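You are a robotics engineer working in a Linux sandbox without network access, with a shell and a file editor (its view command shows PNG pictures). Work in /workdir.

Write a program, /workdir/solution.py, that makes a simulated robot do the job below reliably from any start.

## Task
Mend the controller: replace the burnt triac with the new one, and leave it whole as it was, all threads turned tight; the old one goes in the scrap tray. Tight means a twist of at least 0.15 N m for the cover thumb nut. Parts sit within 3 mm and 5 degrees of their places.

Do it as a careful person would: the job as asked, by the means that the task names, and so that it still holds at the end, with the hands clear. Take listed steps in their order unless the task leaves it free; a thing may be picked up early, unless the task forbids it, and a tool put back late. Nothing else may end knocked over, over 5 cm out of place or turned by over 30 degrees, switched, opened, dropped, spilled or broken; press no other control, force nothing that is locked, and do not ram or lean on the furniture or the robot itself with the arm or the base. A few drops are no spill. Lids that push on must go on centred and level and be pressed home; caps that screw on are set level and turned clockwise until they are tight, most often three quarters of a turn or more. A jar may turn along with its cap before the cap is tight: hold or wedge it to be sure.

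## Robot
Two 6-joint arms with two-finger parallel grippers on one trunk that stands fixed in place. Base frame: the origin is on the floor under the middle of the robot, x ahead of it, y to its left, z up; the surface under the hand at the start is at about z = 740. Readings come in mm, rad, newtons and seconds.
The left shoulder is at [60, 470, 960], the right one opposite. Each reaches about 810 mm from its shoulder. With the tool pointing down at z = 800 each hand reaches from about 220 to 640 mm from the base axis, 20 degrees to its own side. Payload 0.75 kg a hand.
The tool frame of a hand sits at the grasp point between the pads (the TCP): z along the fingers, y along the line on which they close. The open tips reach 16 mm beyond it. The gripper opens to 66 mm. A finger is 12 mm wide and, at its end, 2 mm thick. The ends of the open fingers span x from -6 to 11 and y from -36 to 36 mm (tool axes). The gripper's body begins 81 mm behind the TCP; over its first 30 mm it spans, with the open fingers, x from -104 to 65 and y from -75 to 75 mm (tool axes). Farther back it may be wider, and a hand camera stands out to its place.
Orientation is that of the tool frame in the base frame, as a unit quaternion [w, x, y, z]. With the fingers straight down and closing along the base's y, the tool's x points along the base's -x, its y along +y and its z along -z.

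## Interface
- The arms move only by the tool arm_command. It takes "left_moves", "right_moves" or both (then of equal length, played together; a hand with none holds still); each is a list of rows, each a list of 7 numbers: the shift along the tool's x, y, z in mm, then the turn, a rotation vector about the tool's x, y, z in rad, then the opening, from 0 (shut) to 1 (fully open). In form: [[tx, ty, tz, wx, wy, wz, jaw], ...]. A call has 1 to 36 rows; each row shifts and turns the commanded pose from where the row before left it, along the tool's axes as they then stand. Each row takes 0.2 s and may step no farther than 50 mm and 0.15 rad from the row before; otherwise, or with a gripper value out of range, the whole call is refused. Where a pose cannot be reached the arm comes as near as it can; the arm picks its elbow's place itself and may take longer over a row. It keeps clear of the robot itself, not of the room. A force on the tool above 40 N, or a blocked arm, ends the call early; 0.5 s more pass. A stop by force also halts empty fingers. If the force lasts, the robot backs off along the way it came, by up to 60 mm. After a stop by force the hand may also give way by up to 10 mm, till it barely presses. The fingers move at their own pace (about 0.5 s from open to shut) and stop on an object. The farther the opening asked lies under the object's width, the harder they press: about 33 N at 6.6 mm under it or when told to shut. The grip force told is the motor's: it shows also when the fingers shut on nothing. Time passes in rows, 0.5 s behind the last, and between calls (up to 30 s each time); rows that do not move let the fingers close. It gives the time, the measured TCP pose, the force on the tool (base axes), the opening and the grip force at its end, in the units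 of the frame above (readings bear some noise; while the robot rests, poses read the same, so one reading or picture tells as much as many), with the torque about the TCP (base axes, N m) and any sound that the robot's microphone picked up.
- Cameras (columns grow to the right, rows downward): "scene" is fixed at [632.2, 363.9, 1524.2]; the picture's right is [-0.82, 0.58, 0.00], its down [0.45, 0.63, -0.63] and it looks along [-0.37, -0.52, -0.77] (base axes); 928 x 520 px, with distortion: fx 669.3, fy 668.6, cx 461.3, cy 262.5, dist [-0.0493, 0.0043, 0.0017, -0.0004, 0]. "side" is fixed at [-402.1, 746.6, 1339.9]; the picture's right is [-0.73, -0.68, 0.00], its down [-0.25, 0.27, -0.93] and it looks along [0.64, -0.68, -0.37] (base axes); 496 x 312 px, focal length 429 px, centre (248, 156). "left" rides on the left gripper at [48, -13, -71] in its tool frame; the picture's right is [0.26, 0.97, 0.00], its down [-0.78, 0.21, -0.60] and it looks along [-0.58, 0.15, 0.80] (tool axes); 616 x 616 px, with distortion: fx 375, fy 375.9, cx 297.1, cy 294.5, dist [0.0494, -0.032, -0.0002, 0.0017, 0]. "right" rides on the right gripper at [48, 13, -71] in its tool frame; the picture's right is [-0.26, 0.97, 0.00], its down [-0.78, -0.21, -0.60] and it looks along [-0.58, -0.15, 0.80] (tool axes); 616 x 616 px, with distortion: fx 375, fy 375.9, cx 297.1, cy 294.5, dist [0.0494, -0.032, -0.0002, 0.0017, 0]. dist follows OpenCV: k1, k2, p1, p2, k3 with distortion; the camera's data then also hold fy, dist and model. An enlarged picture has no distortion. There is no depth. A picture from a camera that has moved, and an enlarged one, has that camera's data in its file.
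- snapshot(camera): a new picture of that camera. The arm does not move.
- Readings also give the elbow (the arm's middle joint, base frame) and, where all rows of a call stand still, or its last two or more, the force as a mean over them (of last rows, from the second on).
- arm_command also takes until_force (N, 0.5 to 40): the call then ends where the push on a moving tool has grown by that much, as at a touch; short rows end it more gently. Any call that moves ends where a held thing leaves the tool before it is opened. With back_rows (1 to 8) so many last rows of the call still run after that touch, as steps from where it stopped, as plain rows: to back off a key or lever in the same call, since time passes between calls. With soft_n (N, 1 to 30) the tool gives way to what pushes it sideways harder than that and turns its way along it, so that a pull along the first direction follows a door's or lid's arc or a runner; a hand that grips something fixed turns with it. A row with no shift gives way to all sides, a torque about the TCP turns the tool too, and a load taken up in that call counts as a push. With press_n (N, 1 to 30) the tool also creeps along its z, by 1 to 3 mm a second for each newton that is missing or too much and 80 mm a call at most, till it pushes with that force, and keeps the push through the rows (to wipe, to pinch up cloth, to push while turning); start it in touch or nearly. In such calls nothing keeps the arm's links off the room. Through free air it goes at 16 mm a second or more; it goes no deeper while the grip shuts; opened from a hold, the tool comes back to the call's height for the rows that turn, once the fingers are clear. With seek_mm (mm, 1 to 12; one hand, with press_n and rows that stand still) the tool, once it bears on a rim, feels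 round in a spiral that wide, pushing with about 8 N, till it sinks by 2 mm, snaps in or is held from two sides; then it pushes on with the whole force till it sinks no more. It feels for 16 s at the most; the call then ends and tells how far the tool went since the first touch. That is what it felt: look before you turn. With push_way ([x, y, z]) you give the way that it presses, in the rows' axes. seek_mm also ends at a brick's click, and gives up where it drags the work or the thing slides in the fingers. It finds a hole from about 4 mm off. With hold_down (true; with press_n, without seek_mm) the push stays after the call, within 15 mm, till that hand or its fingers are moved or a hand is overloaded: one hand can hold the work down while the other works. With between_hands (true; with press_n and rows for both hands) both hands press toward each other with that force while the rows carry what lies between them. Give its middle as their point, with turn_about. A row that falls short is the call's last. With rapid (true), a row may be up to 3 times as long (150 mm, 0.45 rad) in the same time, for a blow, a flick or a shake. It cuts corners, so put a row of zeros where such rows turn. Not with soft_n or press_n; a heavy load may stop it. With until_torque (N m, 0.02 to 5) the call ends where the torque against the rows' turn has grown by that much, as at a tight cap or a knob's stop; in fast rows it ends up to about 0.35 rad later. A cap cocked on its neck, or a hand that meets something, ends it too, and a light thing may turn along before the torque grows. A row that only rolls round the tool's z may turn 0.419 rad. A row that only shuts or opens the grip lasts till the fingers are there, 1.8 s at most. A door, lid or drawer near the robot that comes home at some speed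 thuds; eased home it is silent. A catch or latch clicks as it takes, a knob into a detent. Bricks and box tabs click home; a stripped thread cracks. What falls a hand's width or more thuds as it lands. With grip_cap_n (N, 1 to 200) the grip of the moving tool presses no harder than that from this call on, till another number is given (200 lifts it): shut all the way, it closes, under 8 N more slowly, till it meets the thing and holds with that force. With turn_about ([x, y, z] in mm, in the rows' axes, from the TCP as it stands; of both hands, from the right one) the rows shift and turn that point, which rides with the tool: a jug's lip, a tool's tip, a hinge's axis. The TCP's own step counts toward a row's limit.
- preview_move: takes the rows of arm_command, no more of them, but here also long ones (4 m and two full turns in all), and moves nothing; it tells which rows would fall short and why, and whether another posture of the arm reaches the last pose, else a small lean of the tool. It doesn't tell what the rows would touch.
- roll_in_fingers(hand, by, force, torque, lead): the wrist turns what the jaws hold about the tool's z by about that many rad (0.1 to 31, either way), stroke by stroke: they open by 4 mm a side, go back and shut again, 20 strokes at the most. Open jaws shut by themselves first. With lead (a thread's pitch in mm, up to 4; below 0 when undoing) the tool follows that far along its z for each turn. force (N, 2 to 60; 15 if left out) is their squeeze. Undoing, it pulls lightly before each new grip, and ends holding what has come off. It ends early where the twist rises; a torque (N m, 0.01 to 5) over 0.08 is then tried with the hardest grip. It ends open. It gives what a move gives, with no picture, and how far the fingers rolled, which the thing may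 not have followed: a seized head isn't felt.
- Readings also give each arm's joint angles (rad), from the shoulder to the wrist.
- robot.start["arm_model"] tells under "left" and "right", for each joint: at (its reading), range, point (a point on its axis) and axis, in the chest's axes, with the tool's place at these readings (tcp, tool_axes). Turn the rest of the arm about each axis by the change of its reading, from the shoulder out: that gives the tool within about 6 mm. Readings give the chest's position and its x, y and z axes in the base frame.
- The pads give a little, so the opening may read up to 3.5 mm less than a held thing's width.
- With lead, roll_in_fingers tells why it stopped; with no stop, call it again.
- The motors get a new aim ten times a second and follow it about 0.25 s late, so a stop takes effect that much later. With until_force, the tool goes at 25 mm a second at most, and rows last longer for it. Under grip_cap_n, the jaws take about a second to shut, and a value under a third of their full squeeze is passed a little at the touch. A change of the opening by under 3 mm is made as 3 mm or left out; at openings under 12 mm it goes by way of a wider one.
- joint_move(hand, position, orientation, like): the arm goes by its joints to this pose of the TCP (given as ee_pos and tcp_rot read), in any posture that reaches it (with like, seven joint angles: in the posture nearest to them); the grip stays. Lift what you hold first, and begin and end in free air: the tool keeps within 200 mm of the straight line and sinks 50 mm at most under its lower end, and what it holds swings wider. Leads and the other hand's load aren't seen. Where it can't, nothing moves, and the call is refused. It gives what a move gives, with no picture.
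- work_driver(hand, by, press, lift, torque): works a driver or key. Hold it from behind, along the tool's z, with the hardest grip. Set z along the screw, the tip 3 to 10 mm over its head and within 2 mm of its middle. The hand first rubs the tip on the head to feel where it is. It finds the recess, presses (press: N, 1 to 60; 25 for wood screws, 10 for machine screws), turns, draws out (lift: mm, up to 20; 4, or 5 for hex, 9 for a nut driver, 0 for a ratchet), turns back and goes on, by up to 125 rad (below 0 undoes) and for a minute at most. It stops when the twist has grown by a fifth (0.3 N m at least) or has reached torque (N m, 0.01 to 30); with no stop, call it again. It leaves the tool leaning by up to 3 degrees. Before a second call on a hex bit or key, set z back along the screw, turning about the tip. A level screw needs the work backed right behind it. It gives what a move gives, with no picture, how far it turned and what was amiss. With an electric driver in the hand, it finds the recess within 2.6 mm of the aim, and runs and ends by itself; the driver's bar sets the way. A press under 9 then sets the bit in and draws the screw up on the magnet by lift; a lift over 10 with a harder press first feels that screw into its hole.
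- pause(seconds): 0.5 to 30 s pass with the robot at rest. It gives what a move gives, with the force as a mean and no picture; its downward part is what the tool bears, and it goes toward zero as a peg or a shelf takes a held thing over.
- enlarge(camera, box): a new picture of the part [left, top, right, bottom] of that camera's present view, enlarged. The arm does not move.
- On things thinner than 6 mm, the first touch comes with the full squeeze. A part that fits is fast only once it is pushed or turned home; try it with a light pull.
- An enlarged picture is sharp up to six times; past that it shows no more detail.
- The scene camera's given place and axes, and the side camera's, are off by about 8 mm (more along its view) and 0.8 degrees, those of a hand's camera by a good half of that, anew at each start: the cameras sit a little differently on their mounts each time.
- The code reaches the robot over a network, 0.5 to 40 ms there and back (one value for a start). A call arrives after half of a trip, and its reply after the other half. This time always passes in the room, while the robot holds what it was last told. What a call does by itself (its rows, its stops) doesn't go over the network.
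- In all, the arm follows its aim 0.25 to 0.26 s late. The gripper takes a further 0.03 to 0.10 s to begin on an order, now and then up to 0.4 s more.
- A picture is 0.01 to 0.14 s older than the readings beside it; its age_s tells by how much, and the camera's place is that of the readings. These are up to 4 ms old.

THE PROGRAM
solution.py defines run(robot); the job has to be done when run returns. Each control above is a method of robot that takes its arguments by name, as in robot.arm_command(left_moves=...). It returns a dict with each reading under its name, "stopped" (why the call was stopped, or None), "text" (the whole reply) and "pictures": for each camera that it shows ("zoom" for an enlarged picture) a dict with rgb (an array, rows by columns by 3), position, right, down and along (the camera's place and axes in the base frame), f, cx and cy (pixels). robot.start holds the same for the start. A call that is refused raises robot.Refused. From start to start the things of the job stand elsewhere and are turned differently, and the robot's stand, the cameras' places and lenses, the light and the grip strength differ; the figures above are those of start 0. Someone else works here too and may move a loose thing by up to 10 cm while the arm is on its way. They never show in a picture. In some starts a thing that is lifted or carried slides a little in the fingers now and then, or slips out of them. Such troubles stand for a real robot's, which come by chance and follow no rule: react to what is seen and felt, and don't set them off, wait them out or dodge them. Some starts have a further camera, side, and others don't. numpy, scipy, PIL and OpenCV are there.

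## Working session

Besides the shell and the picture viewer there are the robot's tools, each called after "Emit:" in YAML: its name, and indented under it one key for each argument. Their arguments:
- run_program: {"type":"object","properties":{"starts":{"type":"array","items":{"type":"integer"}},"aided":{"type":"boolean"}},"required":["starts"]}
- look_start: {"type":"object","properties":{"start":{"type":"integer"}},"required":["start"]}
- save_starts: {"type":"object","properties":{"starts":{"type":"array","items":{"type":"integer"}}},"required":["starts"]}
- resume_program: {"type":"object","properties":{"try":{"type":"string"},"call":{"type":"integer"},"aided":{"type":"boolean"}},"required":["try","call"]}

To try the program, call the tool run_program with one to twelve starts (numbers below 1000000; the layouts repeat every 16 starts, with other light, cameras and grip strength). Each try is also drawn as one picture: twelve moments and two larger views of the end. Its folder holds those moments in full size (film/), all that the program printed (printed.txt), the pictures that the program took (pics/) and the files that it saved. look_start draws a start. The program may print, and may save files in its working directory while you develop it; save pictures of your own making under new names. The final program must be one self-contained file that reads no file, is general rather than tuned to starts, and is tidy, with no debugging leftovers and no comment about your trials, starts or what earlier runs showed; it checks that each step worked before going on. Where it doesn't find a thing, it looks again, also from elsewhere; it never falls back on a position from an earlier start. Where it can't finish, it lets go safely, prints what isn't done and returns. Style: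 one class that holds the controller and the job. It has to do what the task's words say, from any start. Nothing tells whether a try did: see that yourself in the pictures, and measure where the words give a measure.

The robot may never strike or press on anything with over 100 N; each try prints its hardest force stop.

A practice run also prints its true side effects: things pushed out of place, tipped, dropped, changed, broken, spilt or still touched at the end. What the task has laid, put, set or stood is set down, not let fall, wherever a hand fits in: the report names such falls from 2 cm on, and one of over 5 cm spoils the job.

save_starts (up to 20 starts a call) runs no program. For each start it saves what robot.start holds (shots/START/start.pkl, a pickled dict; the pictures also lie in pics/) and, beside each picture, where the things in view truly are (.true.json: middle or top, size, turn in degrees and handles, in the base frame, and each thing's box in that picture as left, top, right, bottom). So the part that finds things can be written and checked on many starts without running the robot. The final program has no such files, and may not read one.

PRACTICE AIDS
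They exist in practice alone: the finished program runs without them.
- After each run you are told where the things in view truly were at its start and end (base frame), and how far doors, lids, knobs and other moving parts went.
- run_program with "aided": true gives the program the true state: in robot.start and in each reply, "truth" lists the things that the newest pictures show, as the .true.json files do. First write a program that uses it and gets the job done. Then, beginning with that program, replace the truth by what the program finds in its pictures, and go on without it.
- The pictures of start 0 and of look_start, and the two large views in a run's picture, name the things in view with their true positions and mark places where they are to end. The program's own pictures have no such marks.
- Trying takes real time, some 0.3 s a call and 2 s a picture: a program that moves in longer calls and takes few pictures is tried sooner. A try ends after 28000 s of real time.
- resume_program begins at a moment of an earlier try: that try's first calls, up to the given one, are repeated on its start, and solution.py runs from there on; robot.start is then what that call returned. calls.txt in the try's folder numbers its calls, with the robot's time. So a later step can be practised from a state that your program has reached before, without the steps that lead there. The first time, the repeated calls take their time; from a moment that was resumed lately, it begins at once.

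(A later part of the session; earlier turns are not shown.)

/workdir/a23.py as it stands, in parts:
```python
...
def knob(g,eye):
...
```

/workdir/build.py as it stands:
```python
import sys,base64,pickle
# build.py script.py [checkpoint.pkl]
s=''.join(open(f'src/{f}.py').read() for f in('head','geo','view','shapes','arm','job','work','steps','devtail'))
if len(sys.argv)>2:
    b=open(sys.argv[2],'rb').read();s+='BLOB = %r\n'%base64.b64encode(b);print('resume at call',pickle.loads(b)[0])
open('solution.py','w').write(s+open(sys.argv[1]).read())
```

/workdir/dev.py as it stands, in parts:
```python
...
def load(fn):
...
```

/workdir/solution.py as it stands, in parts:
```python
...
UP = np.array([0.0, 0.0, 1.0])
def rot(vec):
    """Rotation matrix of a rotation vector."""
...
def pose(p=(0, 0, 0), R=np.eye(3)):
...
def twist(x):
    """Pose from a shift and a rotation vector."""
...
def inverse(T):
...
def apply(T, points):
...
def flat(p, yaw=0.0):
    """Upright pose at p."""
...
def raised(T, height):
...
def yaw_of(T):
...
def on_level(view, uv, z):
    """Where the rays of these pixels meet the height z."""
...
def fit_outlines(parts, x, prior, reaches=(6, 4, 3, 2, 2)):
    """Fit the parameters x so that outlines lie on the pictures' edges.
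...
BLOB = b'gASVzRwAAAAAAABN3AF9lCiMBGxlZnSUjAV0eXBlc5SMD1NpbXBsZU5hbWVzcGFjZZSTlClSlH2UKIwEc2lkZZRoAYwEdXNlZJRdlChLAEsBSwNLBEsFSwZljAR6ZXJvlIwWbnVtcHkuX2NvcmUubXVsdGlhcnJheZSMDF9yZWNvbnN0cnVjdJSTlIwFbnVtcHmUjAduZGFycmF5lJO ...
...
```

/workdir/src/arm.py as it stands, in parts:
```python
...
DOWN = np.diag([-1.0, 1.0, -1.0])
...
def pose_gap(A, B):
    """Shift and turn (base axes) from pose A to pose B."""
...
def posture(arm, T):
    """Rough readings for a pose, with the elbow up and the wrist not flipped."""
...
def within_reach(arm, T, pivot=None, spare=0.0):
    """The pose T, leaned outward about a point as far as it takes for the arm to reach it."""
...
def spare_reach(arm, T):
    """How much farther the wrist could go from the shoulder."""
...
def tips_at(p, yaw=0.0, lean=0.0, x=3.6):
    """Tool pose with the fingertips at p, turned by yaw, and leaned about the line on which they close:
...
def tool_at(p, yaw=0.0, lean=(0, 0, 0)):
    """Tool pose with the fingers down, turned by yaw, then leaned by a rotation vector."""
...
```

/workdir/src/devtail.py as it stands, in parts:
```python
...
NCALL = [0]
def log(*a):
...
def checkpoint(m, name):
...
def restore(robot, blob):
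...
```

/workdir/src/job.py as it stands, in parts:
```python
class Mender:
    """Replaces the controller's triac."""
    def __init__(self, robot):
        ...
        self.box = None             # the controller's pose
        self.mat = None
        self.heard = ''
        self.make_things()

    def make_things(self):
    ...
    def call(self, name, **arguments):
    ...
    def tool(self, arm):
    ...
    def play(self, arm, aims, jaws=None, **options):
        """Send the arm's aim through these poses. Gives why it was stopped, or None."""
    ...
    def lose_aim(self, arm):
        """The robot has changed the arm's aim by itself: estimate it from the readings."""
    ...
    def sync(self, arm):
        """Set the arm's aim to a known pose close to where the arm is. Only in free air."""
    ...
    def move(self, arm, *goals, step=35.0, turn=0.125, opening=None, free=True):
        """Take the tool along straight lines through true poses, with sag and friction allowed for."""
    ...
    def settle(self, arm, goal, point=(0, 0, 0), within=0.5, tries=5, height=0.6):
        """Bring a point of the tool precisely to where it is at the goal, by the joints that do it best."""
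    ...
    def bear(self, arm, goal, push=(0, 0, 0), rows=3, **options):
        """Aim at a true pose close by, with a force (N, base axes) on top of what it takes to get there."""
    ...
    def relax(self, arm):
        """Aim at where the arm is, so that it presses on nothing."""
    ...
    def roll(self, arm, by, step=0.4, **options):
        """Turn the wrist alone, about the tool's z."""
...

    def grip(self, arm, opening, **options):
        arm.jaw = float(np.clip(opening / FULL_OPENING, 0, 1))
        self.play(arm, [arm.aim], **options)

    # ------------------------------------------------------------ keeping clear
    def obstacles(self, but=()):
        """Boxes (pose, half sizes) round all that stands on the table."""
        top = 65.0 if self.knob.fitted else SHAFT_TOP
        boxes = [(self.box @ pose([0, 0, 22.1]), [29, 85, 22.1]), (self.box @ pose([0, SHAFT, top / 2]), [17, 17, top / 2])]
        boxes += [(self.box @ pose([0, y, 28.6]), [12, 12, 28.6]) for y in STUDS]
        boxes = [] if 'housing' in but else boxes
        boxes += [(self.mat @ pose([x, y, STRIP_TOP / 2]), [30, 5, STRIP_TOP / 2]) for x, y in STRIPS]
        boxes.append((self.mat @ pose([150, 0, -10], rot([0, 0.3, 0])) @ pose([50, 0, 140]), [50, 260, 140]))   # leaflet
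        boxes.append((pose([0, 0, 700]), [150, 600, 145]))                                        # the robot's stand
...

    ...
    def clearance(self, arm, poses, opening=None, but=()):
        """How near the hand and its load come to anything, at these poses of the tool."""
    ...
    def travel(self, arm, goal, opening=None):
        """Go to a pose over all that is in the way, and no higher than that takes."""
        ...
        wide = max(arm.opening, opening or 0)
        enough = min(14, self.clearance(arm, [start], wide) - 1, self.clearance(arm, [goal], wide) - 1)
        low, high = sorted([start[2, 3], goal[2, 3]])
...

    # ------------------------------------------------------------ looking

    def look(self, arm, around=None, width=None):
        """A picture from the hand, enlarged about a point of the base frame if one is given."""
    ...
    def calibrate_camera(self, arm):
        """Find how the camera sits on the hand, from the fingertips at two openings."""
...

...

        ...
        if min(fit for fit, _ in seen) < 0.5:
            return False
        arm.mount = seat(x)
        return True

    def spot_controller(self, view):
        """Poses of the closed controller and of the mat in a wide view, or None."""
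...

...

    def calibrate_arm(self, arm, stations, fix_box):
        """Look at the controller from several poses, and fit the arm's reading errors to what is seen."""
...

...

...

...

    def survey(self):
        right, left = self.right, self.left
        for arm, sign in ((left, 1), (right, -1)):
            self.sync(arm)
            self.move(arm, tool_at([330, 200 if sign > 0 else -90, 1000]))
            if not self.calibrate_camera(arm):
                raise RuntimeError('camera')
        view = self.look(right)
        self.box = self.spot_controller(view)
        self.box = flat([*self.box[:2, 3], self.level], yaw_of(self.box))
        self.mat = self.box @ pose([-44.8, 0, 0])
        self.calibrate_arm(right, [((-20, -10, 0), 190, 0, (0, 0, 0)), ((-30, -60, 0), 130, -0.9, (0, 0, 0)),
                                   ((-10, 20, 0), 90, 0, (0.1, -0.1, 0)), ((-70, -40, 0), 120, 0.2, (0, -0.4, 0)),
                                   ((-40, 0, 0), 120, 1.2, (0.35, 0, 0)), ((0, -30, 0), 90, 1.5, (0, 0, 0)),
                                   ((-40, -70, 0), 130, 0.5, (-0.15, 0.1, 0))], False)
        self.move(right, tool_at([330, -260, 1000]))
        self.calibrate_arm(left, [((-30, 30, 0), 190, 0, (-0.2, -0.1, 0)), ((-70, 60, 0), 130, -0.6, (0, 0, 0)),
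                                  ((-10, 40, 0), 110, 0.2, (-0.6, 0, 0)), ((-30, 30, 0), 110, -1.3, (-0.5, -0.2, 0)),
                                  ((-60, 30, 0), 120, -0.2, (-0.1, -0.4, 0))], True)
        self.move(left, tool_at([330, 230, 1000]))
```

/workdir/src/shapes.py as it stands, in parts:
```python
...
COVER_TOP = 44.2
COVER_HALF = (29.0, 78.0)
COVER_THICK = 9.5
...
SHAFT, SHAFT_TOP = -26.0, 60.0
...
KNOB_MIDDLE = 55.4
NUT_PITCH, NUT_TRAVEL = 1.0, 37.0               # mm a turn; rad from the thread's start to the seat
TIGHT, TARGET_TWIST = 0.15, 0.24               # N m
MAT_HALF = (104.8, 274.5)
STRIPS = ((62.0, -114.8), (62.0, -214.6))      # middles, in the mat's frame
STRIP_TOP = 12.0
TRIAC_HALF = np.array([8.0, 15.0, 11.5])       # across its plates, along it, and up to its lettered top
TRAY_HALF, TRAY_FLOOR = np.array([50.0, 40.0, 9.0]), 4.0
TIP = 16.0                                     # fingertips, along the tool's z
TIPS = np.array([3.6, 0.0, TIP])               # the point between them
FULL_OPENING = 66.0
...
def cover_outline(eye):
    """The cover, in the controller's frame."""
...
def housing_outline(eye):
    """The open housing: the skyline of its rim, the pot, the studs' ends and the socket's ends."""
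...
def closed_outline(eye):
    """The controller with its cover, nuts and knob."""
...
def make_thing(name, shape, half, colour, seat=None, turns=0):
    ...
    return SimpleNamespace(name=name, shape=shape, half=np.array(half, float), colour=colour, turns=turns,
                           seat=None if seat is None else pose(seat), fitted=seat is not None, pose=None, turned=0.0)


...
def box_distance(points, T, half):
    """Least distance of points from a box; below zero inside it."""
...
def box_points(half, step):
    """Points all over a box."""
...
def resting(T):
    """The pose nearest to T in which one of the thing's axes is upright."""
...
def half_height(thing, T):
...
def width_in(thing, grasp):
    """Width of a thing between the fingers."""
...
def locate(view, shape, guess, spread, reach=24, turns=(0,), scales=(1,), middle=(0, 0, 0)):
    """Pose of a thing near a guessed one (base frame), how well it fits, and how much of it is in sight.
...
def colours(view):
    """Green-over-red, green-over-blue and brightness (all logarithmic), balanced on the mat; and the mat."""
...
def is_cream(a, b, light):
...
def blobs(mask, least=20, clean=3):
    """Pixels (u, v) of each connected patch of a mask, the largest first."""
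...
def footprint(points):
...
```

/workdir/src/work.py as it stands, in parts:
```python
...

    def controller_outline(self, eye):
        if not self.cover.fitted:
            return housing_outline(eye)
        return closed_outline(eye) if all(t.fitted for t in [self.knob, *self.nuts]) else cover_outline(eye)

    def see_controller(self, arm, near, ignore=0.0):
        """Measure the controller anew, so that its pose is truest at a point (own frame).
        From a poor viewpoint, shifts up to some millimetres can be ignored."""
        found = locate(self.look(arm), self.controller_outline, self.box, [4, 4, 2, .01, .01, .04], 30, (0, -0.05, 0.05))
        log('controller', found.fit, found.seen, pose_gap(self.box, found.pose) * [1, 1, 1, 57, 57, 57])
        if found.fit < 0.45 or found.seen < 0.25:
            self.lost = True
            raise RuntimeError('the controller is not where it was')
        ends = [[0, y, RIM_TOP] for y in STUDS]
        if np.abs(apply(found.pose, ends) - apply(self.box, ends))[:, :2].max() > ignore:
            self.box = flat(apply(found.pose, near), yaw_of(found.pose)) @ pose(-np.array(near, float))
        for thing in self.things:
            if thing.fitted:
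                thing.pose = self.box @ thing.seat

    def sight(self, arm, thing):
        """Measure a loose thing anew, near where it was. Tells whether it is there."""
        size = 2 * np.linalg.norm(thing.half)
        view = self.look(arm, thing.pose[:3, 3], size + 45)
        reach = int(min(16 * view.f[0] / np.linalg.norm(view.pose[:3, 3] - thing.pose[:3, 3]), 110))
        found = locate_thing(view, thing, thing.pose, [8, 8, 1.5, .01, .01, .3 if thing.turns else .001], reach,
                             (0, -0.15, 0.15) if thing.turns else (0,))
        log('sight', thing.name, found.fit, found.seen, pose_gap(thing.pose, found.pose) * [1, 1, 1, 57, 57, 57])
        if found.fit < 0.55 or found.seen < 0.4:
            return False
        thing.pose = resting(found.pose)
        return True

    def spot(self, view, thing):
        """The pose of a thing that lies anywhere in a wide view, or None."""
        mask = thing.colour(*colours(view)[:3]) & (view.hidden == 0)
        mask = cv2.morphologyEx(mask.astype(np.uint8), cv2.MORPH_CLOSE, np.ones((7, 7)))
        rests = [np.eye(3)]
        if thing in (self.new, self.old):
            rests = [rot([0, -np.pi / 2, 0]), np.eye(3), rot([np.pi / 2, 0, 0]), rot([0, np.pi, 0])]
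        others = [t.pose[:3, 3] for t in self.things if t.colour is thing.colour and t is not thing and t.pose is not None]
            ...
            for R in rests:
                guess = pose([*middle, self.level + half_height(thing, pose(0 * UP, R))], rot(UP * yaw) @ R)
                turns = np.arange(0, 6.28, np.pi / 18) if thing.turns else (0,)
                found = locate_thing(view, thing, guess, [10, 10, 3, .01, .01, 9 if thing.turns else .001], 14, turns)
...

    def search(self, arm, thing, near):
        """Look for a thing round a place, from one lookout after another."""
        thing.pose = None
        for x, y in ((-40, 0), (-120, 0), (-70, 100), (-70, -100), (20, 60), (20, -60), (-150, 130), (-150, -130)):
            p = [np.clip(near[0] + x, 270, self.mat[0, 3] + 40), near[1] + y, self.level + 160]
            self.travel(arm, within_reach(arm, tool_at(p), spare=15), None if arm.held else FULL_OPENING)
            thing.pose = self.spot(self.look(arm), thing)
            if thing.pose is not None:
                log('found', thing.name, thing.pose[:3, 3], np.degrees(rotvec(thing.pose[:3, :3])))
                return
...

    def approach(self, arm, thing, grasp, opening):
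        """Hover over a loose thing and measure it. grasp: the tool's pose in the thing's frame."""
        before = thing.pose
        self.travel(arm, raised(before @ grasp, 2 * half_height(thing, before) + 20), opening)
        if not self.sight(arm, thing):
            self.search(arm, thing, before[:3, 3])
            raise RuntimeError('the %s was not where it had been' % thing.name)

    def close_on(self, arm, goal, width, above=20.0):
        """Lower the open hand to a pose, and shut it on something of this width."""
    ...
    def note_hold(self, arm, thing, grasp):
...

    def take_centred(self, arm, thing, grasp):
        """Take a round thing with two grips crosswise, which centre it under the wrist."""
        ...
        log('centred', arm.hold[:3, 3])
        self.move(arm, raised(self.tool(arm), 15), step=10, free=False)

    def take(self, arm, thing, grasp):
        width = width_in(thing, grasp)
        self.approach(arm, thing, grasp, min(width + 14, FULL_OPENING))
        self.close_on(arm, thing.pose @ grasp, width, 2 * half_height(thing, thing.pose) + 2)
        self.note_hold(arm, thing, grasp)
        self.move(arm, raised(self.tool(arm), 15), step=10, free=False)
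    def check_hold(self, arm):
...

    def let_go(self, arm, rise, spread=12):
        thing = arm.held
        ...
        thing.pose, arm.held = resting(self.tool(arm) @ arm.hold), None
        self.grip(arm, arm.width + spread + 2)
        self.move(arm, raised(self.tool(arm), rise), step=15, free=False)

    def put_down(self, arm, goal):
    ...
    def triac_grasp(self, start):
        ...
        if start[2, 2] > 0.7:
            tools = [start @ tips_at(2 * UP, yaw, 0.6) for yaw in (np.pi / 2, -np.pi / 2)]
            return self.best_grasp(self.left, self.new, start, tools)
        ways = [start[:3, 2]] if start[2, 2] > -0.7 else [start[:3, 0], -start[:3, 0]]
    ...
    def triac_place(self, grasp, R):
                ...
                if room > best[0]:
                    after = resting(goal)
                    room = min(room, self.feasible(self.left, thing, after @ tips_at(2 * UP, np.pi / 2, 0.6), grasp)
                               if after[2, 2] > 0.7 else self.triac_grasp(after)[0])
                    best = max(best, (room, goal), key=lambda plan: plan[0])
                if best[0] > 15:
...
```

```bash
cd /workdir; rm -rf src_old2; cp -r src src_old2; python3 - <<'E'
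import re
def sub(fn, a, b):
    s=open(fn).read(); assert s.count(a)==1,(fn,a,s.count(a)); open(fn,'w').write(s.replace(a,b))
J='src/job.py'; W='src/work.py'; S='src/shapes.py'
sub(J,"""        self.mat = None
        self.heard = ''""","""        self.home = None            # where it stood
        self.mat = None
        self.lost = False           # whether the controller has to be looked for
        self.heard = ''""")
sub(J,"enough = min(14, self.clearance(arm, [start], wide) - 1, self.clearance(arm, [goal], wide) - 1)",
      "enough = np.clip(self.clearance(arm, [start, goal], wide) - 1, 3, 14)")
sub(J,'''    # ------------------------------------------------------------ looking
''','''    def withdraw(self, arm):
        self.travel(arm, tool_at([330, 230 if arm is self.left else -270, self.level + 220]))

    # ------------------------------------------------------------ looking
''')
sub(J,'''    def grip(self, arm, opening, **options):
        arm.jaw = float(np.clip(opening / FULL_OPENING, 0, 1))
        self.play(arm, [arm.aim], **options)
''','''    def grip(self, arm, opening):
        arm.jaw = float(np.clip(opening / FULL_OPENING, 0, 1))
        self.play(arm, [arm.aim])

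    def rise(self, arm, height, step=12.0):
        self.move(arm, raised(self.tool(arm), height), step=step, free=False)

    def feel_in(self, arm):
        """Press down lightly and feel round until the held part sinks into its place."""
        self.play(arm, [arm.aim] * 2, press_n=10, seek_mm=3, push_way=[float(v) for v in -self.tool(arm)[2, :3]])
        self.lose_aim(arm)
''')
s=open(J).read()
a=s.index('    def spot_controller'); b=s.index('    def calibrate_arm')
s=s[:a]+'''    def controller_outline(self, eye):
        if not self.cover.fitted:
            return housing_outline(eye)
        return closed_outline(eye) if all(t.fitted for t in [self.knob, *self.nuts]) else cover_outline(eye)

    def spot_controller(self, view):
        """The controller's pose in a wide view, or None."""
        a, b, light, green = colours(view)
        patches = blobs(green & (view.hidden == 0), 400)
        if not patches:
            return None
        hull = np.zeros_like(view.hidden)
        cv2.fillConvexPoly(hull, cv2.convexHull(np.vstack(patches[:3]).astype(np.int32)), 1)
        hull = cv2.dilate(hull, np.ones((25, 25)))
        best = None
        for patch in blobs((hull > 0) & is_cream(a, b, light), 200)[:4]:
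            middle, short, long, yaw = footprint(on_level(view, patch, self.level + COVER_TOP))
            if not (35 < short < 110 and 100 < long < 210):
                continue
            for heading in (yaw, yaw + np.pi):
                found = locate(view, self.controller_outline, flat([*middle, self.level], heading),
                               [30, 30, 30, .04, .04, .1], 24, (-0.06, 0, 0.06), (0.94, 1, 1.06), COVER_TOP * UP)
                log('controller?', found.fit, found.seen, found.pose[:3, 3], yaw_of(found.pose))
                if found.seen > 0.7 and found.fit > 0.5 and (best is None or found.fit > best.fit):
                    best = found
        return best and best.pose

    def find_controller(self):
        """Look for the controller from one lookout after another. Gives the view that shows it."""
        arm = self.right
        for x, y in ((330, -90), (390, -60), (290, -10), (390, -170), (290, -200), (350, 30)):
            self.travel(arm, within_reach(arm, tool_at([x, y, self.level + 250]), spare=15))
            view = self.look(arm)
            found = self.spot_controller(view)
            if found is not None:
                top = apply(found, COVER_TOP * UP)
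                self.box, self.lost = flat([*top[:2], self.level], yaw_of(found)), False
                return view, found
        raise RuntimeError('the controller is not to be found')

    def see_workplace(self, view, rough):
        """Fit the closed controller and the mat together. Gives the controller's pose as this view has it."""
        found = locate(view, closed_outline, self.box, [12, 12, 12, .03, .03, .05], 50 if rough else 24,
                       (-0.05, 0, 0.05) if rough else (0,), (0.95, 1, 1.05) if rough else (1,), COVER_TOP * UP)
        if found.fit < 0.5 or found.seen < 0.5:
            return None
        T = inverse(view.pose) @ found.pose
        mat = inverse(self.box) @ self.mat
        parts = [(view, closed_outline, lambda x: T @ twist(x)),
                 (view, mat_outline, lambda x: T @ twist(x) @ mat @ flat([x[6], x[7], 0], x[8]))]
        x, seen = fit_outlines(parts, np.zeros(9), lambda x: x / [9, 9, 9, .05, .05, .05, .3, .3, .002],
                               (10, 6, 4, 3, 2, 2))
        log('workplace', np.ravel(seen), x[6:])
        if seen[1][0] > 0.6:
            self.mat = self.mat @ flat([x[6], x[7], 0], x[8])
        return found.pose @ twist(x) if seen[0][0] > 0.5 else None

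'''+s[b:]
a=s.index('    def survey')
s=s[:a]+'''    def survey(self):
        """Calibrate both cameras, find the controller and the mat, and calibrate both arms."""
        right, left = self.right, self.left
        for arm, y in ((left, 200), (right, -90)):
            self.sync(arm)
            for x, yaw in ((330, 0), (380, 0.6), (300, -0.6)):
                self.move(arm, tool_at([x, y, self.level + 250], yaw))
                if self.calibrate_camera(arm):
                    break
            else:
                raise RuntimeError('the %s camera does not make out the fingertips' % arm.side)
        view, seen = self.find_controller()
        mat = locate(view, mat_outline, seen @ pose(MAT_MIDDLE), [30, 30, 1, .005, .005, .1], 60)
        log('mat', mat.fit, mat.seen, pose_gap(seen @ pose(MAT_MIDDLE), mat.pose))
        if mat.fit < 0.5:
            raise RuntimeError('the mat is not round the controller')
        self.mat = self.box @ flat((inverse(seen) @ mat.pose)[:3, 3] * [1, 1, 0], yaw_of(inverse(seen) @ mat.pose))
        self.calibrate_arm(right, [((-20, -10, 0), 190, 0, (0, 0, 0)), ((-30, -60, 0), 130, -0.9, (0, 0, 0)),
                                   ((-10, 20, 0), 90, 0, (0.1, -0.1, 0)), ((-70, -40, 0), 120, 0.2, (0, -0.4, 0)),
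                                   ((-40, 0, 0), 120, 1.2, (0.35, 0, 0)), ((0, -30, 0), 90, 1.5, (0, 0, 0)),
                                   ((-40, -70, 0), 130, 0.5, (-0.15, 0.1, 0))], False)
        self.withdraw(right)
        self.calibrate_arm(left, [((-30, 30, 0), 190, 0, (-0.2, -0.1, 0)), ((-70, 60, 0), 130, -0.6, (0, 0, 0)),
                                  ((-10, 40, 0), 110, 0.2, (-0.6, 0, 0)), ((-30, 30, 0), 110, -1.3, (-0.5, -0.2, 0)),
                                  ((-60, 30, 0), 120, -0.2, (-0.1, -0.4, 0))], True)
        self.home = self.box
'''
open(J,'w').write(s)
sub(J,'''        """Boxes (pose, half sizes) round all that stands on the table."""
''','''        """Boxes (pose, half sizes) round all that stands on the table."""
        if self.mat is None:
            return [(pose([500, 0, self.level]), [500, 600, 100])]
''')
sub(S,"MAT_HALF = (104.8, 274.5)\n","MAT_HALF, MAT_MIDDLE = (104.8, 274.5), (-44.8, 0.0, 0.0)\n")
sub(S,"STRIP_TOP = 12.0\n","STRIP_TOP = 12.0\nCOVER_REST = (60.0, -170.0, STRIP_TOP + COVER_THICK / 2)\n")
sub(S,"TIGHT, TARGET_TWIST = 0.15, 0.24 ","TIGHT, TARGET_TWIST = 0.15, 0.27 ")
sub(S,"NUT_PITCH, NUT_TRAVEL","STROKE = 5.7                                   # rad that the wrist can roll\nNUT_PITCH, NUT_TRAVEL")
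sub(W,'''    def controller_outline(self, eye):
        if not self.cover.fitted:
            return housing_outline(eye)
        return closed_outline(eye) if all(t.fitted for t in [self.knob, *self.nuts]) else cover_outline(eye)

''','')
s=open(W).read(); a=s.index('    def take_centred'); b=s.index('    def take(self'); open(W,'w').write(s[:a]+s[b:])
sub(W,"rot(UP * yaw) @ R)\n                turns","rot(UP * yaw * (thing.turns > 0)) @ R)\n                turns")
sub(W,"        self.move(arm, raised(self.tool(arm), 15), step=10, free=False)\n","        self.rise(arm, 15)\n")
sub(W,"        self.move(arm, raised(self.tool(arm), rise), step=15, free=False)\n","        self.rise(arm, height)\n")
sub(W,"def let_go(self, arm, rise, spread=12):","def let_go(self, arm, height):")
sub(W,"arm.width + spread + 2","arm.width + 13")
sub(W,'''            tools = [start @ tips_at(2 * UP, yaw, 0.6) for yaw in (np.pi / 2, -np.pi / 2)]
            return self.best_grasp(self.left, self.new, start, tools)''','''            return self.best_grasp(self.left, self.new, start, [start @ TRIAC_GRASP])''')
sub(W,'''                    after = resting(goal)
                    room = min(room, self.feasible(self.left, thing, after @ tips_at(2 * UP, np.pi / 2, 0.6), grasp)
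                               if after[2, 2] > 0.7 else self.triac_grasp(after)[0])
''','''                    room = min(room, self.triac_grasp(resting(goal))[0])
''')
s=open('src/arm.py').read().rstrip('\n')+'''


# The tool's pose in the frame of the part that it holds.
KNOB_PULL = tips_at(-3.4 * UP, -np.pi / 2, 0.4, 3)
KNOB_GRASP = tips_at(-2.5 * UP)
NUT_GRASP = tips_at(-2.5 * UP, np.pi / 2, 0, 1)
COVER_GRASP = tips_at(-2.4 * UP, np.pi / 2)
TRIAC_GRASP = tips_at(2 * UP, np.pi / 2, 0.6)


'''
open('src/arm.py','w').write(s)
E
cat > src/steps.py <<'E'

    # ------------------------------------------------------------ handling parts

    def park(self, arm):
        """Set the held part down in a free place on the mat."""
        thing = arm.held
        if thing is self.cover:
            return self.put_down(arm, self.mat @ pose(COVER_REST))
        now = self.tool(arm) @ arm.hold
        R = resting(now)[:3, :3] if thing.turns else np.eye(3)
        height = self.level + half_height(thing, pose(0 * UP, R))
        rows = range(-250, -100, 10) if arm is self.right else range(110, 260, 10)
        spots = [[*apply(self.mat, [x, y, 0])[:2], height] for x in range(-80, -15, 10) for y in rows]
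        spot = max(spots, key=lambda p: min(self.room([p], ['strips']), 45) - 0.02 * np.linalg.norm(p - now[:3, 3]))
        self.put_down(arm, pose(spot, R))

    def lay_aside(self, thing):
        if self.right.held is thing:
            self.park(self.right)

    def hover_over(self, arm, thing, grasp, height, opening):
        """Hover over a part of the controller, and measure where the controller is."""
        self.travel(arm, raised(self.box @ thing.seat @ grasp, height), opening)
        self.see_controller(arm, thing.seat[:3, 3])

    def pull(self, arm, thing, grasp, depth):
        """Pull a part out of its push fit, with a few newtons more at a time."""
        self.close_on(arm, self.box @ thing.seat @ grasp, width_in(thing, grasp), 18)
        start = self.tool(arm)
        for force in range(0, 34, 3):
            self.bear(arm, raised(start, 1), force * UP)
            if self.tool(arm)[2, 3] > start[2, 3] + 5:
                break
        else:
            raise RuntimeError('the %s does not come off' % thing.name)
        arm.held, arm.hold, arm.width, thing.fitted = thing, inverse(grasp), width_in(thing, grasp) - 1.5, False
        self.move(arm, raised(start, depth), step=7, free=False)

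    def misfit(self, arm):
        """Shift and turn from its seat to where the held part is."""
        return pose_gap(self.box @ arm.held.seat, self.tool(arm) @ arm.hold)

    def seated(self, arm, height=0.0):
        """The tool's pose when the held part is at a height over its seat."""
        return raised(self.box @ arm.held.seat, height) @ inverse(arm.hold)

    def line_up(self, arm, high, low):
        """Bring the held part close over its seat, measuring part and controller on the way."""
        seat = arm.held.seat
        self.hover_with(arm, self.box @ seat, high)
        self.see_controller(arm, seat[:3, 3])
        self.move(arm, self.seated(arm, low + 2), step=8)
        self.see_controller(arm, seat[:3, 3])
        self.settle(arm, self.seated(arm, low), arm.hold[:3, 3], 0.5, 3)
        log('lined up', self.misfit(arm) * [1, 1, 1, 57, 57, 57], arm.hold[:3, 3])

    def press_home(self, arm, touch):
        """Lower the held part into its push fit, and push harder and harder until it snaps in."""
        thing = arm.held
        self.heard = ''
        self.bear(arm, self.seated(arm, touch), -2 * UP, 5)
        log('touch', self.misfit(arm) * [1, 1, 1, 57, 57, 57])
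        self.feel_in(arm)
        log('felt', self.misfit(arm) * [1, 1, 1, 57, 57, 57])
        if self.misfit(arm)[2] > 8:
            raise RuntimeError('the %s does not enter' % thing.name)
        for force in (6, 12, 16, 20, 24, 27, 30, 33, 36):
            if 'snap' in self.heard or self.bear(arm, self.seated(arm, self.misfit(arm)[2] - 1), -force * UP):
                break
            log('push', force, self.misfit(arm)[:3], arm.force)
        if 'snap' not in self.heard:
            raise RuntimeError('the %s does not snap in' % thing.name)
        thing.fitted = True
        self.let_go(arm, 32)

    # ------------------------------------------------------------ the housing

    def hold_housing(self, y, lean):
        """Grip the housing's walls with the right hand."""
        grasp = tips_at([0, y, 22], -np.pi / 2, lean)
        self.travel(self.right, raised(self.box @ grasp, 55), FULL_OPENING)
        self.see_controller(self.right, [0, y, 22])
        self.close_on(self.right, self.box @ grasp, 2 * COVER_HALF[0], 28)

    def release_housing(self):
        self.relax(self.right)
        self.grip(self.right, FULL_OPENING)
        self.rise(self.right, 55)

    def work_place(self):
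        """The nearest free place on the mat at which the upright right hand reaches both nuts well."""
        body = box_points(np.array([29, 85, 5]), 10) + 8 * UP
        shifts = [[x, y, 0] for x in range(0, -151, -5) for y in range(-60, 61, 5)]
        for shift in sorted(shifts, key=np.linalg.norm):
            box = pose(shift) @ self.home
            points = apply(box, body)
            if (spare_reach(self.right, box @ self.nuts[1].seat @ NUT_GRASP) > 40 and self.room(points, ['housing']) > 6
                    and box_distance(points + 8 * UP, self.mat @ pose(COVER_REST), self.cover.half) > 6
                    and (np.abs(apply(inverse(self.mat), points)[:, :2]) < MAT_HALF).all()):
                return box
        raise RuntimeError('there is no room to bring the controller within reach')

    def slide(self, goal):
        """Slide the controller over the mat, round the strips' near side."""
        arm = self.right
        if np.linalg.norm(pose_gap(self.box, goal)[:2]) < 5:
            return
        self.hold_housing(0, 0.25)
        hold = inverse(self.box) @ self.tool(arm)
        near, far = sorted([self.box[:2, 3], goal[:2, 3]], key=lambda p: p[0])
        stops = [flat([*p, self.box[2, 3]], yaw_of(goal)) @ hold for p in ((near[0], far[1]), goal[:2, 3])]
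        try:
            self.move(arm, *stops, step=6, free=False)
        finally:
            box = self.tool(arm) @ inverse(hold)
            self.box = flat(box[:3, 3], yaw_of(box))
        self.release_housing()
        self.see_controller(arm, [0, 0, 22])
        log('slid', pose_gap(goal, self.box) * [1, 1, 1, 57, 57, 57], self.box[:3, 3])
        if np.linalg.norm(pose_gap(self.box, goal)[:2]) > 10:
            raise RuntimeError('the controller has not come along')

    # ------------------------------------------------------------ the nuts

    def nut_pose(self, nut):
        """Pose of a nut on its stud."""
        return raised(self.box @ nut.seat, NUT_PITCH * min(nut.turned, NUT_TRAVEL) / (2 * np.pi))

    def reach_nut(self, nut):
        self.hover_over(self.right, nut, NUT_GRASP, 34, 36)
        self.move(self.right, self.nut_pose(nut) @ NUT_GRASP, step=10)

    def regrip_nut(self, nut, roll, x=1.0):
        """Let go of a nut on its stud, turn the wrist to an angle, and take it again."""
        arm = self.right
        self.grip(arm, 36)
        self.roll(arm, arm.spin * (roll - arm.q[5]))
        yaw = yaw_of(self.tool(arm) @ pose(0 * UP, DOWN))
        self.settle(arm, tips_at(apply(self.nut_pose(nut), -2.5 * UP), yaw, 0, x), TIP * UP, 0.7, 3)
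        self.relax(arm)
        self.grip(arm, 0)
        if not 20.5 < arm.opening < 25.5:
            nut.fitted = arm.opening > 10
            raise RuntimeError('the %s is not between the fingers' % nut.name)

    def stroke(self, nut, by, step=0.4, **options):
        """Turn a nut, clockwise above 0. Gives why the turn was stopped, or None."""
        arm = self.right
        before = arm.q[5]
        stopped = self.roll(arm, by, step, **options)
        nut.turned = max(nut.turned - arm.spin * (arm.q[5] - before), 0)
        log('stroke', arm.q[5] - before, nut.turned, arm.moment, arm.opening)
        return stopped

    def comes_off(self, nut):
        """Lift a nut a little, and see whether the controller stays behind."""
        arm = self.right
        start = self.tool(arm)
        self.bear(arm, raised(start, 9), rows=5)
        found = locate(self.look(arm), cover_outline, self.box, [4, 4, 8, .08, .08, .04], 40)
        lifted = (found.pose @ nut.seat)[2, 3] - (self.box @ nut.seat)[2, 3]
        log('comes off', found.fit, found.seen, lifted, self.tool(arm)[2, 3] - start[2, 3])
        if found.fit > 0.45 and lifted < 3.5:
            return True
        self.bear(arm, start, rows=5)
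        return False

    def unscrew(self, nut):
        arm = self.right
        if nut.fitted:
            self.reach_nut(nut)
            for _ in range(11):
                self.regrip_nut(nut, STROKE / 2)
                self.stroke(nut, -STROKE)
                if nut.turned > NUT_TRAVEL + 2 and self.comes_off(nut):
                    break
            else:
                raise RuntimeError('the %s does not come off' % nut.name)
            arm.held, arm.hold, arm.width, nut.fitted = nut, inverse(NUT_GRASP), arm.opening, False
            self.rise(arm, 15)
        self.lay_aside(nut)

    def start_nut(self, nut):
        """Set a nut on its stud and give it its first turn."""
        arm = self.right
        self.take(arm, nut, NUT_GRASP)
        self.line_up(arm, 30, 11)
        if not -1 < arm.hold[0, 3] < 3.2 or abs(arm.hold[0, 2]) > 0.07:
            raise RuntimeError('the %s sits askew in the fingers' % nut.name)
        self.bear(arm, self.seated(arm, 4), -4 * UP, 5)
        log('touch', self.misfit(arm) * [1, 1, 1, 57, 57, 57])
        arm.held, nut.fitted, nut.turned = None, True, NUT_TRAVEL
        self.stroke(nut, STROKE / 2 - arm.spin * arm.q[5])

    def tighten(self, nut):
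        """Turn a seated nut on in small steps, with the pads' middles. Gives the twist that it has taken."""
        arm = self.right
        self.grip(arm, 36)
        self.sync(arm)
        self.roll(arm, -0.6 - arm.q[5])
        idle = []
        for _ in range(6):
            self.roll(arm, 0.05)
            idle.append(-arm.moment @ arm.read[:3, 2])
        self.regrip_nut(nut, arm.q[5], TIPS[0])
        self.bear(arm, self.tool(arm), -8 * UP)
        twists = [0.0]
        while len(twists) < 25:
            self.roll(arm, 0.04)
            twists.append(-arm.moment @ arm.read[:3, 2] - np.mean(idle[1:]))
            means = np.convolve(twists, [0.5, 0.5], 'valid')
            if means[-1] > TARGET_TWIST or (means.max() > 0.17 and means.argmax() < len(means) - 4):
                break
        log('tighten', np.array(idle), np.array(twists))
        self.relax(arm)
        self.grip(arm, 36)
        return means.max()

    def screw_on(self, nut):
        if nut.fitted:
            self.reach_nut(nut)
        else:
            self.start_nut(nut)
        for _ in range(11):
            self.regrip_nut(nut, -STROKE / 2)
            if nut.turned > STROKE + 7:
                self.stroke(nut, STROKE)
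            elif self.stroke(nut, STROKE, 0.08, until_torque=0.08) and self.tighten(nut) > TIGHT + 0.06:
                return self.rise(self.right, 30)
        raise RuntimeError('the %s does not get tight' % nut.name)

    # ------------------------------------------------------------ the steps

    def find_parts(self):
        for thing in (self.tray, self.new):
            if thing.pose is None:
                self.search(self.left, thing, apply(self.mat, [0, 0.6 * MAT_HALF[1], 0]))
        self.withdraw(self.left)

    def take_knob_off(self):
        right, left = self.right, self.left
        if self.knob.fitted:
            self.withdraw(right)
            press = tips_at([0, 17, COVER_TOP], np.pi / 2, 0.78, -1.3)
            self.travel(left, raised(self.box @ press, 35), 0)
            self.see_controller(left, [0, 17, COVER_TOP])
            self.settle(left, raised(self.box @ press, 7), TIPS, 1.5, 2)
            self.bear(left, self.box @ press, -3 * UP)
            self.bear(left, self.box @ press, -24 * UP, 6)
            self.hover_over(right, self.knob, KNOB_PULL, 30, 48)
            self.pull(right, self.knob, KNOB_PULL, 26)
            self.relax(left)
            self.rise(left, 40)
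            self.withdraw(left)
            self.see_controller(right, [0, SHAFT, COVER_TOP])
        self.lay_aside(self.knob)

    def take_cover_off(self):
        arm, cover = self.right, self.cover
        if cover.fitted:
            self.hover_over(arm, cover, COVER_GRASP, 42, FULL_OPENING)
            self.close_on(arm, cover.pose @ COVER_GRASP, 2 * COVER_HALF[0], 15)
            self.note_hold(arm, cover, COVER_GRASP)
            start = self.tool(arm)
            for height in (5, 11, 19, 28, 40):
                self.bear(arm, raised(start, height))
        self.lay_aside(cover)

    def scrap_old_triac(self):
        arm, old, tray = self.left, self.old, self.tray
        if old.fitted:
            self.hold_housing(-10, 0.56)
            self.bear(self.right, raised(self.tool(self.right), -1), -20 * UP, 5)
            self.hover_over(arm, old, TRIAC_GRASP, 38, 26)
            self.pull(arm, old, TRIAC_GRASP, 42)
            self.check_hold(arm)
            self.release_housing()
            self.withdraw(self.right)
        elif arm.held is not old:
            self.take(arm, old, self.top_grasp(arm, old, old.pose)[1])
        R = resting(self.tool(arm) @ arm.hold)[:3, :3]
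        height = self.level + TRAY_FLOOR + half_height(old, pose(0 * UP, R))
        self.travel(arm, within_reach(arm, pose([*tray.pose[:2, 3], height + 60], R) @ inverse(arm.hold), spare=15))
        self.find_again(arm, tray)
        self.put_down(arm, pose([*tray.pose[:2, 3], height], R))

    def fit_new_triac(self):
        self.fetch_new_triac()
        self.line_up(self.left, 42, 10)
        self.press_home(self.left, 1)
        self.withdraw(self.left)

    def put_cover_on(self):
        arm, cover = self.right, self.cover
        self.travel(arm, self.box @ tips_at([0, -25, 80], np.pi / 2), FULL_OPENING)
        self.see_controller(arm, COVER_TOP * UP)
        self.take(arm, cover, COVER_GRASP)
        self.hover_with(arm, self.box @ cover.seat @ pose([-55, -120, 0]), 36)
        self.see_controller(arm, COVER_TOP * UP, 3.5)
        self.move(arm, self.seated(arm, 36))
        self.move(arm, self.seated(arm, 30), step=3)
        self.settle(arm, self.seated(arm, 30), TIPS, 0.5, 4)
        for height in (21, 13, 6, 0, -2):
            self.bear(arm, self.seated(arm, max(height, self.misfit(arm)[2] - 10)), rows=4)
            log('cover down', self.misfit(arm) * [1, 1, 1, 57, 57, 57])
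            if self.misfit(arm)[2] > height + 10:
                self.feel_in(arm)
        if self.misfit(arm)[2] > 4.5:
            raise RuntimeError('the cover does not go over the studs')
        cover.fitted = True
        self.let_go(arm, 40)
        self.see_controller(arm, COVER_TOP * UP)

    def put_knob_on(self):
        self.take(self.right, self.knob, KNOB_GRASP)
        self.line_up(self.right, 34, 18)
        self.press_home(self.right, 11)

    def finish(self):
        self.slide(self.home)
        for arm in (self.right, self.left):
            self.withdraw(arm)

    # ------------------------------------------------------------ the job

    def recover(self):
        """Get both hands free and clear, and find what has gone astray."""
        for arm in (self.left, self.right):
            if arm.held and arm.opening < arm.width - 5:
                arm.held.pose, arm.held.missing, arm.held = self.tool(arm) @ arm.hold, True, None
            if self.tool(arm)[2, 3] < self.level + 120:
                self.relax(arm)
                if not arm.held:
                    self.grip(arm, arm.opening + 12)
                self.rise(arm, 45)
            self.sync(arm)
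        for arm in (self.left, self.right):
            if arm.held:
                self.park(arm)
            self.withdraw(arm)
        if self.lost:
            self.find_controller()
        for thing in self.things:
            if thing.missing:
                arm = self.left if thing in (self.old, self.new, self.tray) else self.right
                self.search(arm, thing, thing.pose[:3, 3])
                self.withdraw(arm)

    def attempt(self, step):
        for number in range(5):
            try:
                if number:
                    self.recover()
                step()
                return True
            except (RuntimeError, self.robot.Refused) as trouble:
                print('Trouble: %s.' % trouble)
        return False

    def steps(self):
        first, second = self.nuts
        return [('find the controller', self.survey),
                ('find the new triac and the tray', self.find_parts),
                ('bring the controller within reach', lambda: self.slide(self.work_place())),
                ('pull the knob off', self.take_knob_off),
                ('unscrew the right nut', lambda: self.unscrew(first)),
                ('unscrew the left nut', lambda: self.unscrew(second)),
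                ('lift the cover off', self.take_cover_off),
                ('put the burnt triac in the tray', self.scrap_old_triac),
                ('fit the new triac', self.fit_new_triac),
                ('put the cover on', self.put_cover_on),
                ('screw the right nut on', lambda: self.screw_on(first)),
                ('screw the left nut on', lambda: self.screw_on(second)),
                ('push the knob on', self.put_knob_on),
                ('put the controller back', self.finish)]
E
python3 - <<'E'
def sub(fn, a, b):
    s=open(fn).read(); assert s.count(a)==1,(fn,a,s.count(a)); open(fn,'w').write(s.replace(a,b))
J='src/job.py'; W='src/work.py'; S='src/shapes.py'
sub(S,"pose=None, turned=0.0)","pose=None,\n                           missing=False, turned=0.0)")
sub(W,'''        thing.pose = None
        for x, y''','''        thing.missing = True
        for x, y''')
sub(W,'''            thing.pose = self.spot(self.look(arm), thing)
            if thing.pose is not None:
''','''            found = self.spot(self.look(arm), thing)
            if found is not None:
                thing.pose, thing.missing = found, False
''')
sub(W,'''    def approach(self, arm, thing, grasp, opening):
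        """Hover over a loose thing and measure it. grasp: the tool's pose in the thing's frame."""
        before = thing.pose
        self.travel(arm, raised(before @ grasp, 2 * half_height(thing, before) + 20), opening)
        if not self.sight(arm, thing):
            self.search(arm, thing, before[:3, 3])
            raise RuntimeError('the %s was not where it had been' % thing.name)

''','')
sub(W,'''        width = width_in(thing, grasp)
        self.approach(arm, thing, grasp, min(width + 14, FULL_OPENING))
        self.close_on(arm, thing.pose @ grasp, width, 2 * half_height(thing, thing.pose) + 2)
''','''        """Pick up a loose thing. grasp: the tool's pose in the thing's frame."""
        width, height = width_in(thing, grasp), 2 * half_height(thing, thing.pose)
        self.travel(arm, raised(thing.pose @ grasp, height + 20), min(width + 14, FULL_OPENING))
        self.find_again(arm, thing)
        self.close_on(arm, thing.pose @ grasp, width, height + 2)
''')
sub(W,'''    def sight(self, arm, thing):
        """Measure a loose thing anew, near where it was. Tells whether it is there."""''','''    def find_again(self, arm, thing):
        """Measure a loose thing anew, near where it was."""''')
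sub(W,'''            return False
        thing.pose = resting(found.pose)
        return True
''','''            thing.missing = True
            raise RuntimeError('the %s is not where it was' % thing.name)
        thing.pose = resting(found.pose)
''')
sub(J,"        boxes += [(self.mat @ pose([x, y, STRIP_TOP / 2]), [30, 5, STRIP_TOP / 2]) for x, y in STRIPS]\n","        boxes += [(self.mat @ pose([x, y, STRIP_TOP / 2]), [30, 5, STRIP_TOP / 2]) for x, y in STRIPS]\n")
sub('src/steps.py',"self.room([p], ['strips'])","self.room([p])")
E
cat > full.py <<'E'
def state(m):
    r = m.call('snapshot', camera='scene')
    if r.get('truth'): log('TRUTH', [(t['name'][:14], [int(v) for v in t['centre']], int(t['yaw']), t['tilt']) for t in r['truth'] if 'centre' in t and not any(w in t['name'] for w in ('leaflet', 'shirt')) and 200 < t['centre'][0] < 560 and abs(t['centre'][1]) < 380])
def run(robot):
    m = restore(robot, BLOB) if 'BLOB' in globals() else Mender(robot)
    first = m.__dict__.pop('next_step', 0)
    for k, (name, step) in enumerate(m.steps()):
        if k < first: continue
        log('=====', k, name)
        ok = m.attempt(step)
        state(m)
        if not ok:
            print('NOT DONE', name); return
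        m.next_step = k + 1; checkpoint(m, 's%02d' % (k + 1))
    print('ALL DONE')
E
cat >> src/devtail.py <<'E'
_attempt = Mender.attempt
import builtins
def print(*a, **k):
    if a and str(a[0]).startswith('Trouble'):
        builtins.print('[%d] TROUBLE' % NCALL[0], a[0], [f.name for f in traceback.extract_tb(__import__('sys').exc_info()[2])][1:], flush=True)
    else: builtins.print(*a, **k)
E
sed -i "s/^        log('settled', attempt, gap.*$/        if np.hypot(*gap[:2]) > 1.5 * within: log('settled', attempt, gap \/ weight * [1, 1, 1, 1000, 1000, 1000])/" src/job.py
python3 build.py full.py && python3 -m pyflakes solution.py 2>&1 | head; python3 -c "import ast;ast.parse(open('/workdir/solution.py').read())"; cat a17.py
```

```text
python3.13: No module named pyflakes
from dev import *
import dev
m=Mender.__new__(Mender);m.__dict__.update(pickle.load(open('runs/020_start0/ck_scrapped.pkl','rb'))[1]);m.make_things()
for a in (m.left,m.right): a.held=None
box0=m.box;mat0=m.mat
for t in m.things:t.fitted=False
def take(arm,thing,grasp): m.g=grasp;print('  take yaw',np.degrees(yaw_of((thing.pose@grasp)[:3,:3]@DOWN)).round(),end='')
def put(arm,goal): m.new.pose=resting(goal);print(' put',apply(inverse(m.box),goal[:3,3]).round(),'tool',np.degrees(yaw_of((goal@m.g)[:3,:3]@DOWN)).round(),end='')
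m.take=take;m.put_down=put
def log(*a):print(' |',round(float(a[2])),end='')
dev.log=log
for s in range(16):
    t=json.load(open(f'shots/{s}/pics/000_scene.true.json'))['things']
    g=lambda n:[x for x in t if x['name']==n and 'centre' in x][0]
    h=g('controller housing')['centre'];a=g('triac');b=g('scrap tray')
    m.box=flat([*h[:2],m.level]);m.mat=m.box@pose([-45,0,0])
    m.tray.pose=flat([*b['centre'][:2],m.level+9],np.radians(b['yaw']))
    m.new.pose=pose([*a['centre'][:2],m.level+8],rot(UP*np.radians(a['yaw']+90))@rot([0,-np.pi/2,0]))
    t0=time.process_time();print(s,end='')
    try:m.fetch_new_triac()
    except RuntimeError as e:print(e)
    print(' t',round(time.process_time()-t0,1))
```

```bash
cd /workdir; sed -i 's/            if thing.missing:$/            if thing.missing and thing.pose is not None:/' src/steps.py; cat > a25.py <<'E'
from dev import *
import dev
m=Mender.__new__(Mender);m.__dict__.update(pickle.load(open('runs/020_start0/ck_scrapped.pkl','rb'))[1]);m.make_things()
for a in (m.left,m.right): a.held=None;a.spin=np.sign(a.axes[5]@a.tool[:3,2]);print(a.spin,a.points[1])
for s in (0,1,2,6):
    m.make_things()
    t=json.load(open(f'shots/{s}/pics/000_scene.true.json'))['things']
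    g=lambda n:[x for x in t if x['name']==n and 'centre' in x][0]
    h=g('controller housing')['centre'];a=g('triac');b=g('scrap tray')
    m.home=m.box=flat([*h[:2],m.level]);m.mat=m.box@pose([-45,0,0])
    m.tray.pose=flat([*b['centre'][:2],m.level+9],np.radians(b['yaw']))
    m.new.pose=pose([*a['centre'][:2],m.level+8],rot(UP*np.radians(a['yaw']+90))@rot([0,-np.pi/2,0]))
    t0=time.process_time();m.box=m.work_place();print(s,h,m.box[:3,3],time.process_time()-t0,'left spare',spare_reach(m.left,m.box@m.new.seat@TRIAC_GRASP),spare_reach(m.left,m.box@tips_at([0,17,COVER_TOP],np.pi/2,.78)))
    def put(arm,goal): arm.held.pose=goal;print('   ',arm.held.name,apply(inverse(m.mat),goal[:3,3]),m.room([goal[:3,3]]),'q',posture(arm,goal@NUT_GRASP));arm.held=None
    m.put_down=put
    for th in (m.knob,*m.nuts):
        m.right.held=th;th.fitted=False;m.right.hold=np.eye(4);m.tool=lambda arm:m.box@th.seat
        m.park(m.right)
E
python3 a25.py; python3 build.py full.py
```

```text
-1.0 [ 59.9 469.8 959.8]
1.0 [  59.9 -470.2  959.8]
0 [444.0, -97.0, 781.0] [399.   -97.   753.28] 0.015378712000000072 left spare 70.73945352108831 83.25089113823788
    knob [ -20.  -130.     9.5] 45.0 q [ 0.65  0.5   1.89 -0.    0.76 -0.92]
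    right nut [ -80.  -160.     6.5] 44.9221548904324 q [ 0.69  0.37  2.16 -0.    0.61 -0.88]
    left nut [ -20.  -200.     6.5] 52.87872918291438 q [ 0.5   0.42  2.05 -0.    0.67 -1.07]
1 [494.0, -97.0, 781.0] [ 444.   -137.    753.28] 0.009553016999999997 left spare 11.147091543941656 23.509086226575505
    knob [ -80.  -110.     9.5] 46.0 q [ 0.71  0.51  1.86 -0.    0.77 -0.86]
    right nut [ -20.  -170.     6.5] 45.0 q [ 0.51  0.55  1.8  -0.    0.79 -1.07]
    left nut [ -80.  -180.     6.5] 48.0 q [ 0.56  0.43  2.04 -0.    0.67 -1.01]
2 [444.0, -47.0, 781.0] [394.   -97.   753.28] 0.010886678999999955 left spare 73.92141943649347 86.51053270131479
    knob [ -80.  -110.     9.5] 46.0 q [ 0.88  0.51  1.86 -0.    0.77 -0.69]
    right nut [ -20.  -180.     6.5] 45.0 q [ 0.65  0.51  1.89 -0.    0.75 -0.92]
    left nut [ -80.  -180.     6.5] 48.0 q [ 0.76  0.41  2.08 -0.    0.65 -0.82]
6 [394.0, -47.0, 781.0] [344.   -62.   753.28] 0.01984498499999998 left spare 132.38338131811065 145.32247458480515
    knob [ -80.  -110.     9.5] 47.07440918375928 q [ 0.98  0.45  1.99 -0.    0.7  -0.59]
    right nut [ -20.  -150.     6.5] 48.76474136094644 q [ 0.79  0.47  1.96 -0.    0.71 -0.78]
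    left nut [ -80.  -180.     6.5] 51.264022471905186 q [ 0.86  0.34  2.22 -0.    0.59 -0.71]
```

```bash
cd /workdir; python3 - <<'E'
def sub(fn, a, b):
    s=open(fn).read(); assert s.count(a)==1,(fn,a,s.count(a)); open(fn,'w').write(s.replace(a,b))
sub('src/steps.py','''            if (spare_reach(self.right, box @ self.nuts[1].seat @ NUT_GRASP) > 40 and self.room(points, ['housing']) > 6
''','''            if (spare_reach(self.right, box @ self.nuts[1].seat @ NUT_GRASP) > 40
                    and spare_reach(self.left, box @ self.new.seat @ TRIAC_GRASP) > 55 and self.room(points, ['housing']) > 6
''')
sub('src/steps.py',"at which the upright right hand reaches both nuts well","at which the right hand reaches the nuts well, and the left the socket")
E
python3 a25.py | grep spare; python3 build.py full.py
```

```text
0 [444.0, -97.0, 781.0] [399.   -97.   753.28] 0.011137477999999978 left spare 70.73945352108831 83.25089113823788
1 [494.0, -97.0, 781.0] [ 409.   -107.    753.28] 0.018300795000000036 left spare 56.65625114710906 69.14635687973589
2 [444.0, -47.0, 781.0] [394.   -97.   753.28] 0.013663500999999911 left spare 73.92141943649347 86.51053270131479
6 [394.0, -47.0, 781.0] [344.   -62.   753.28] 0.019786224000000074 left spare 132.38338131811065 145.32247458480515
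```

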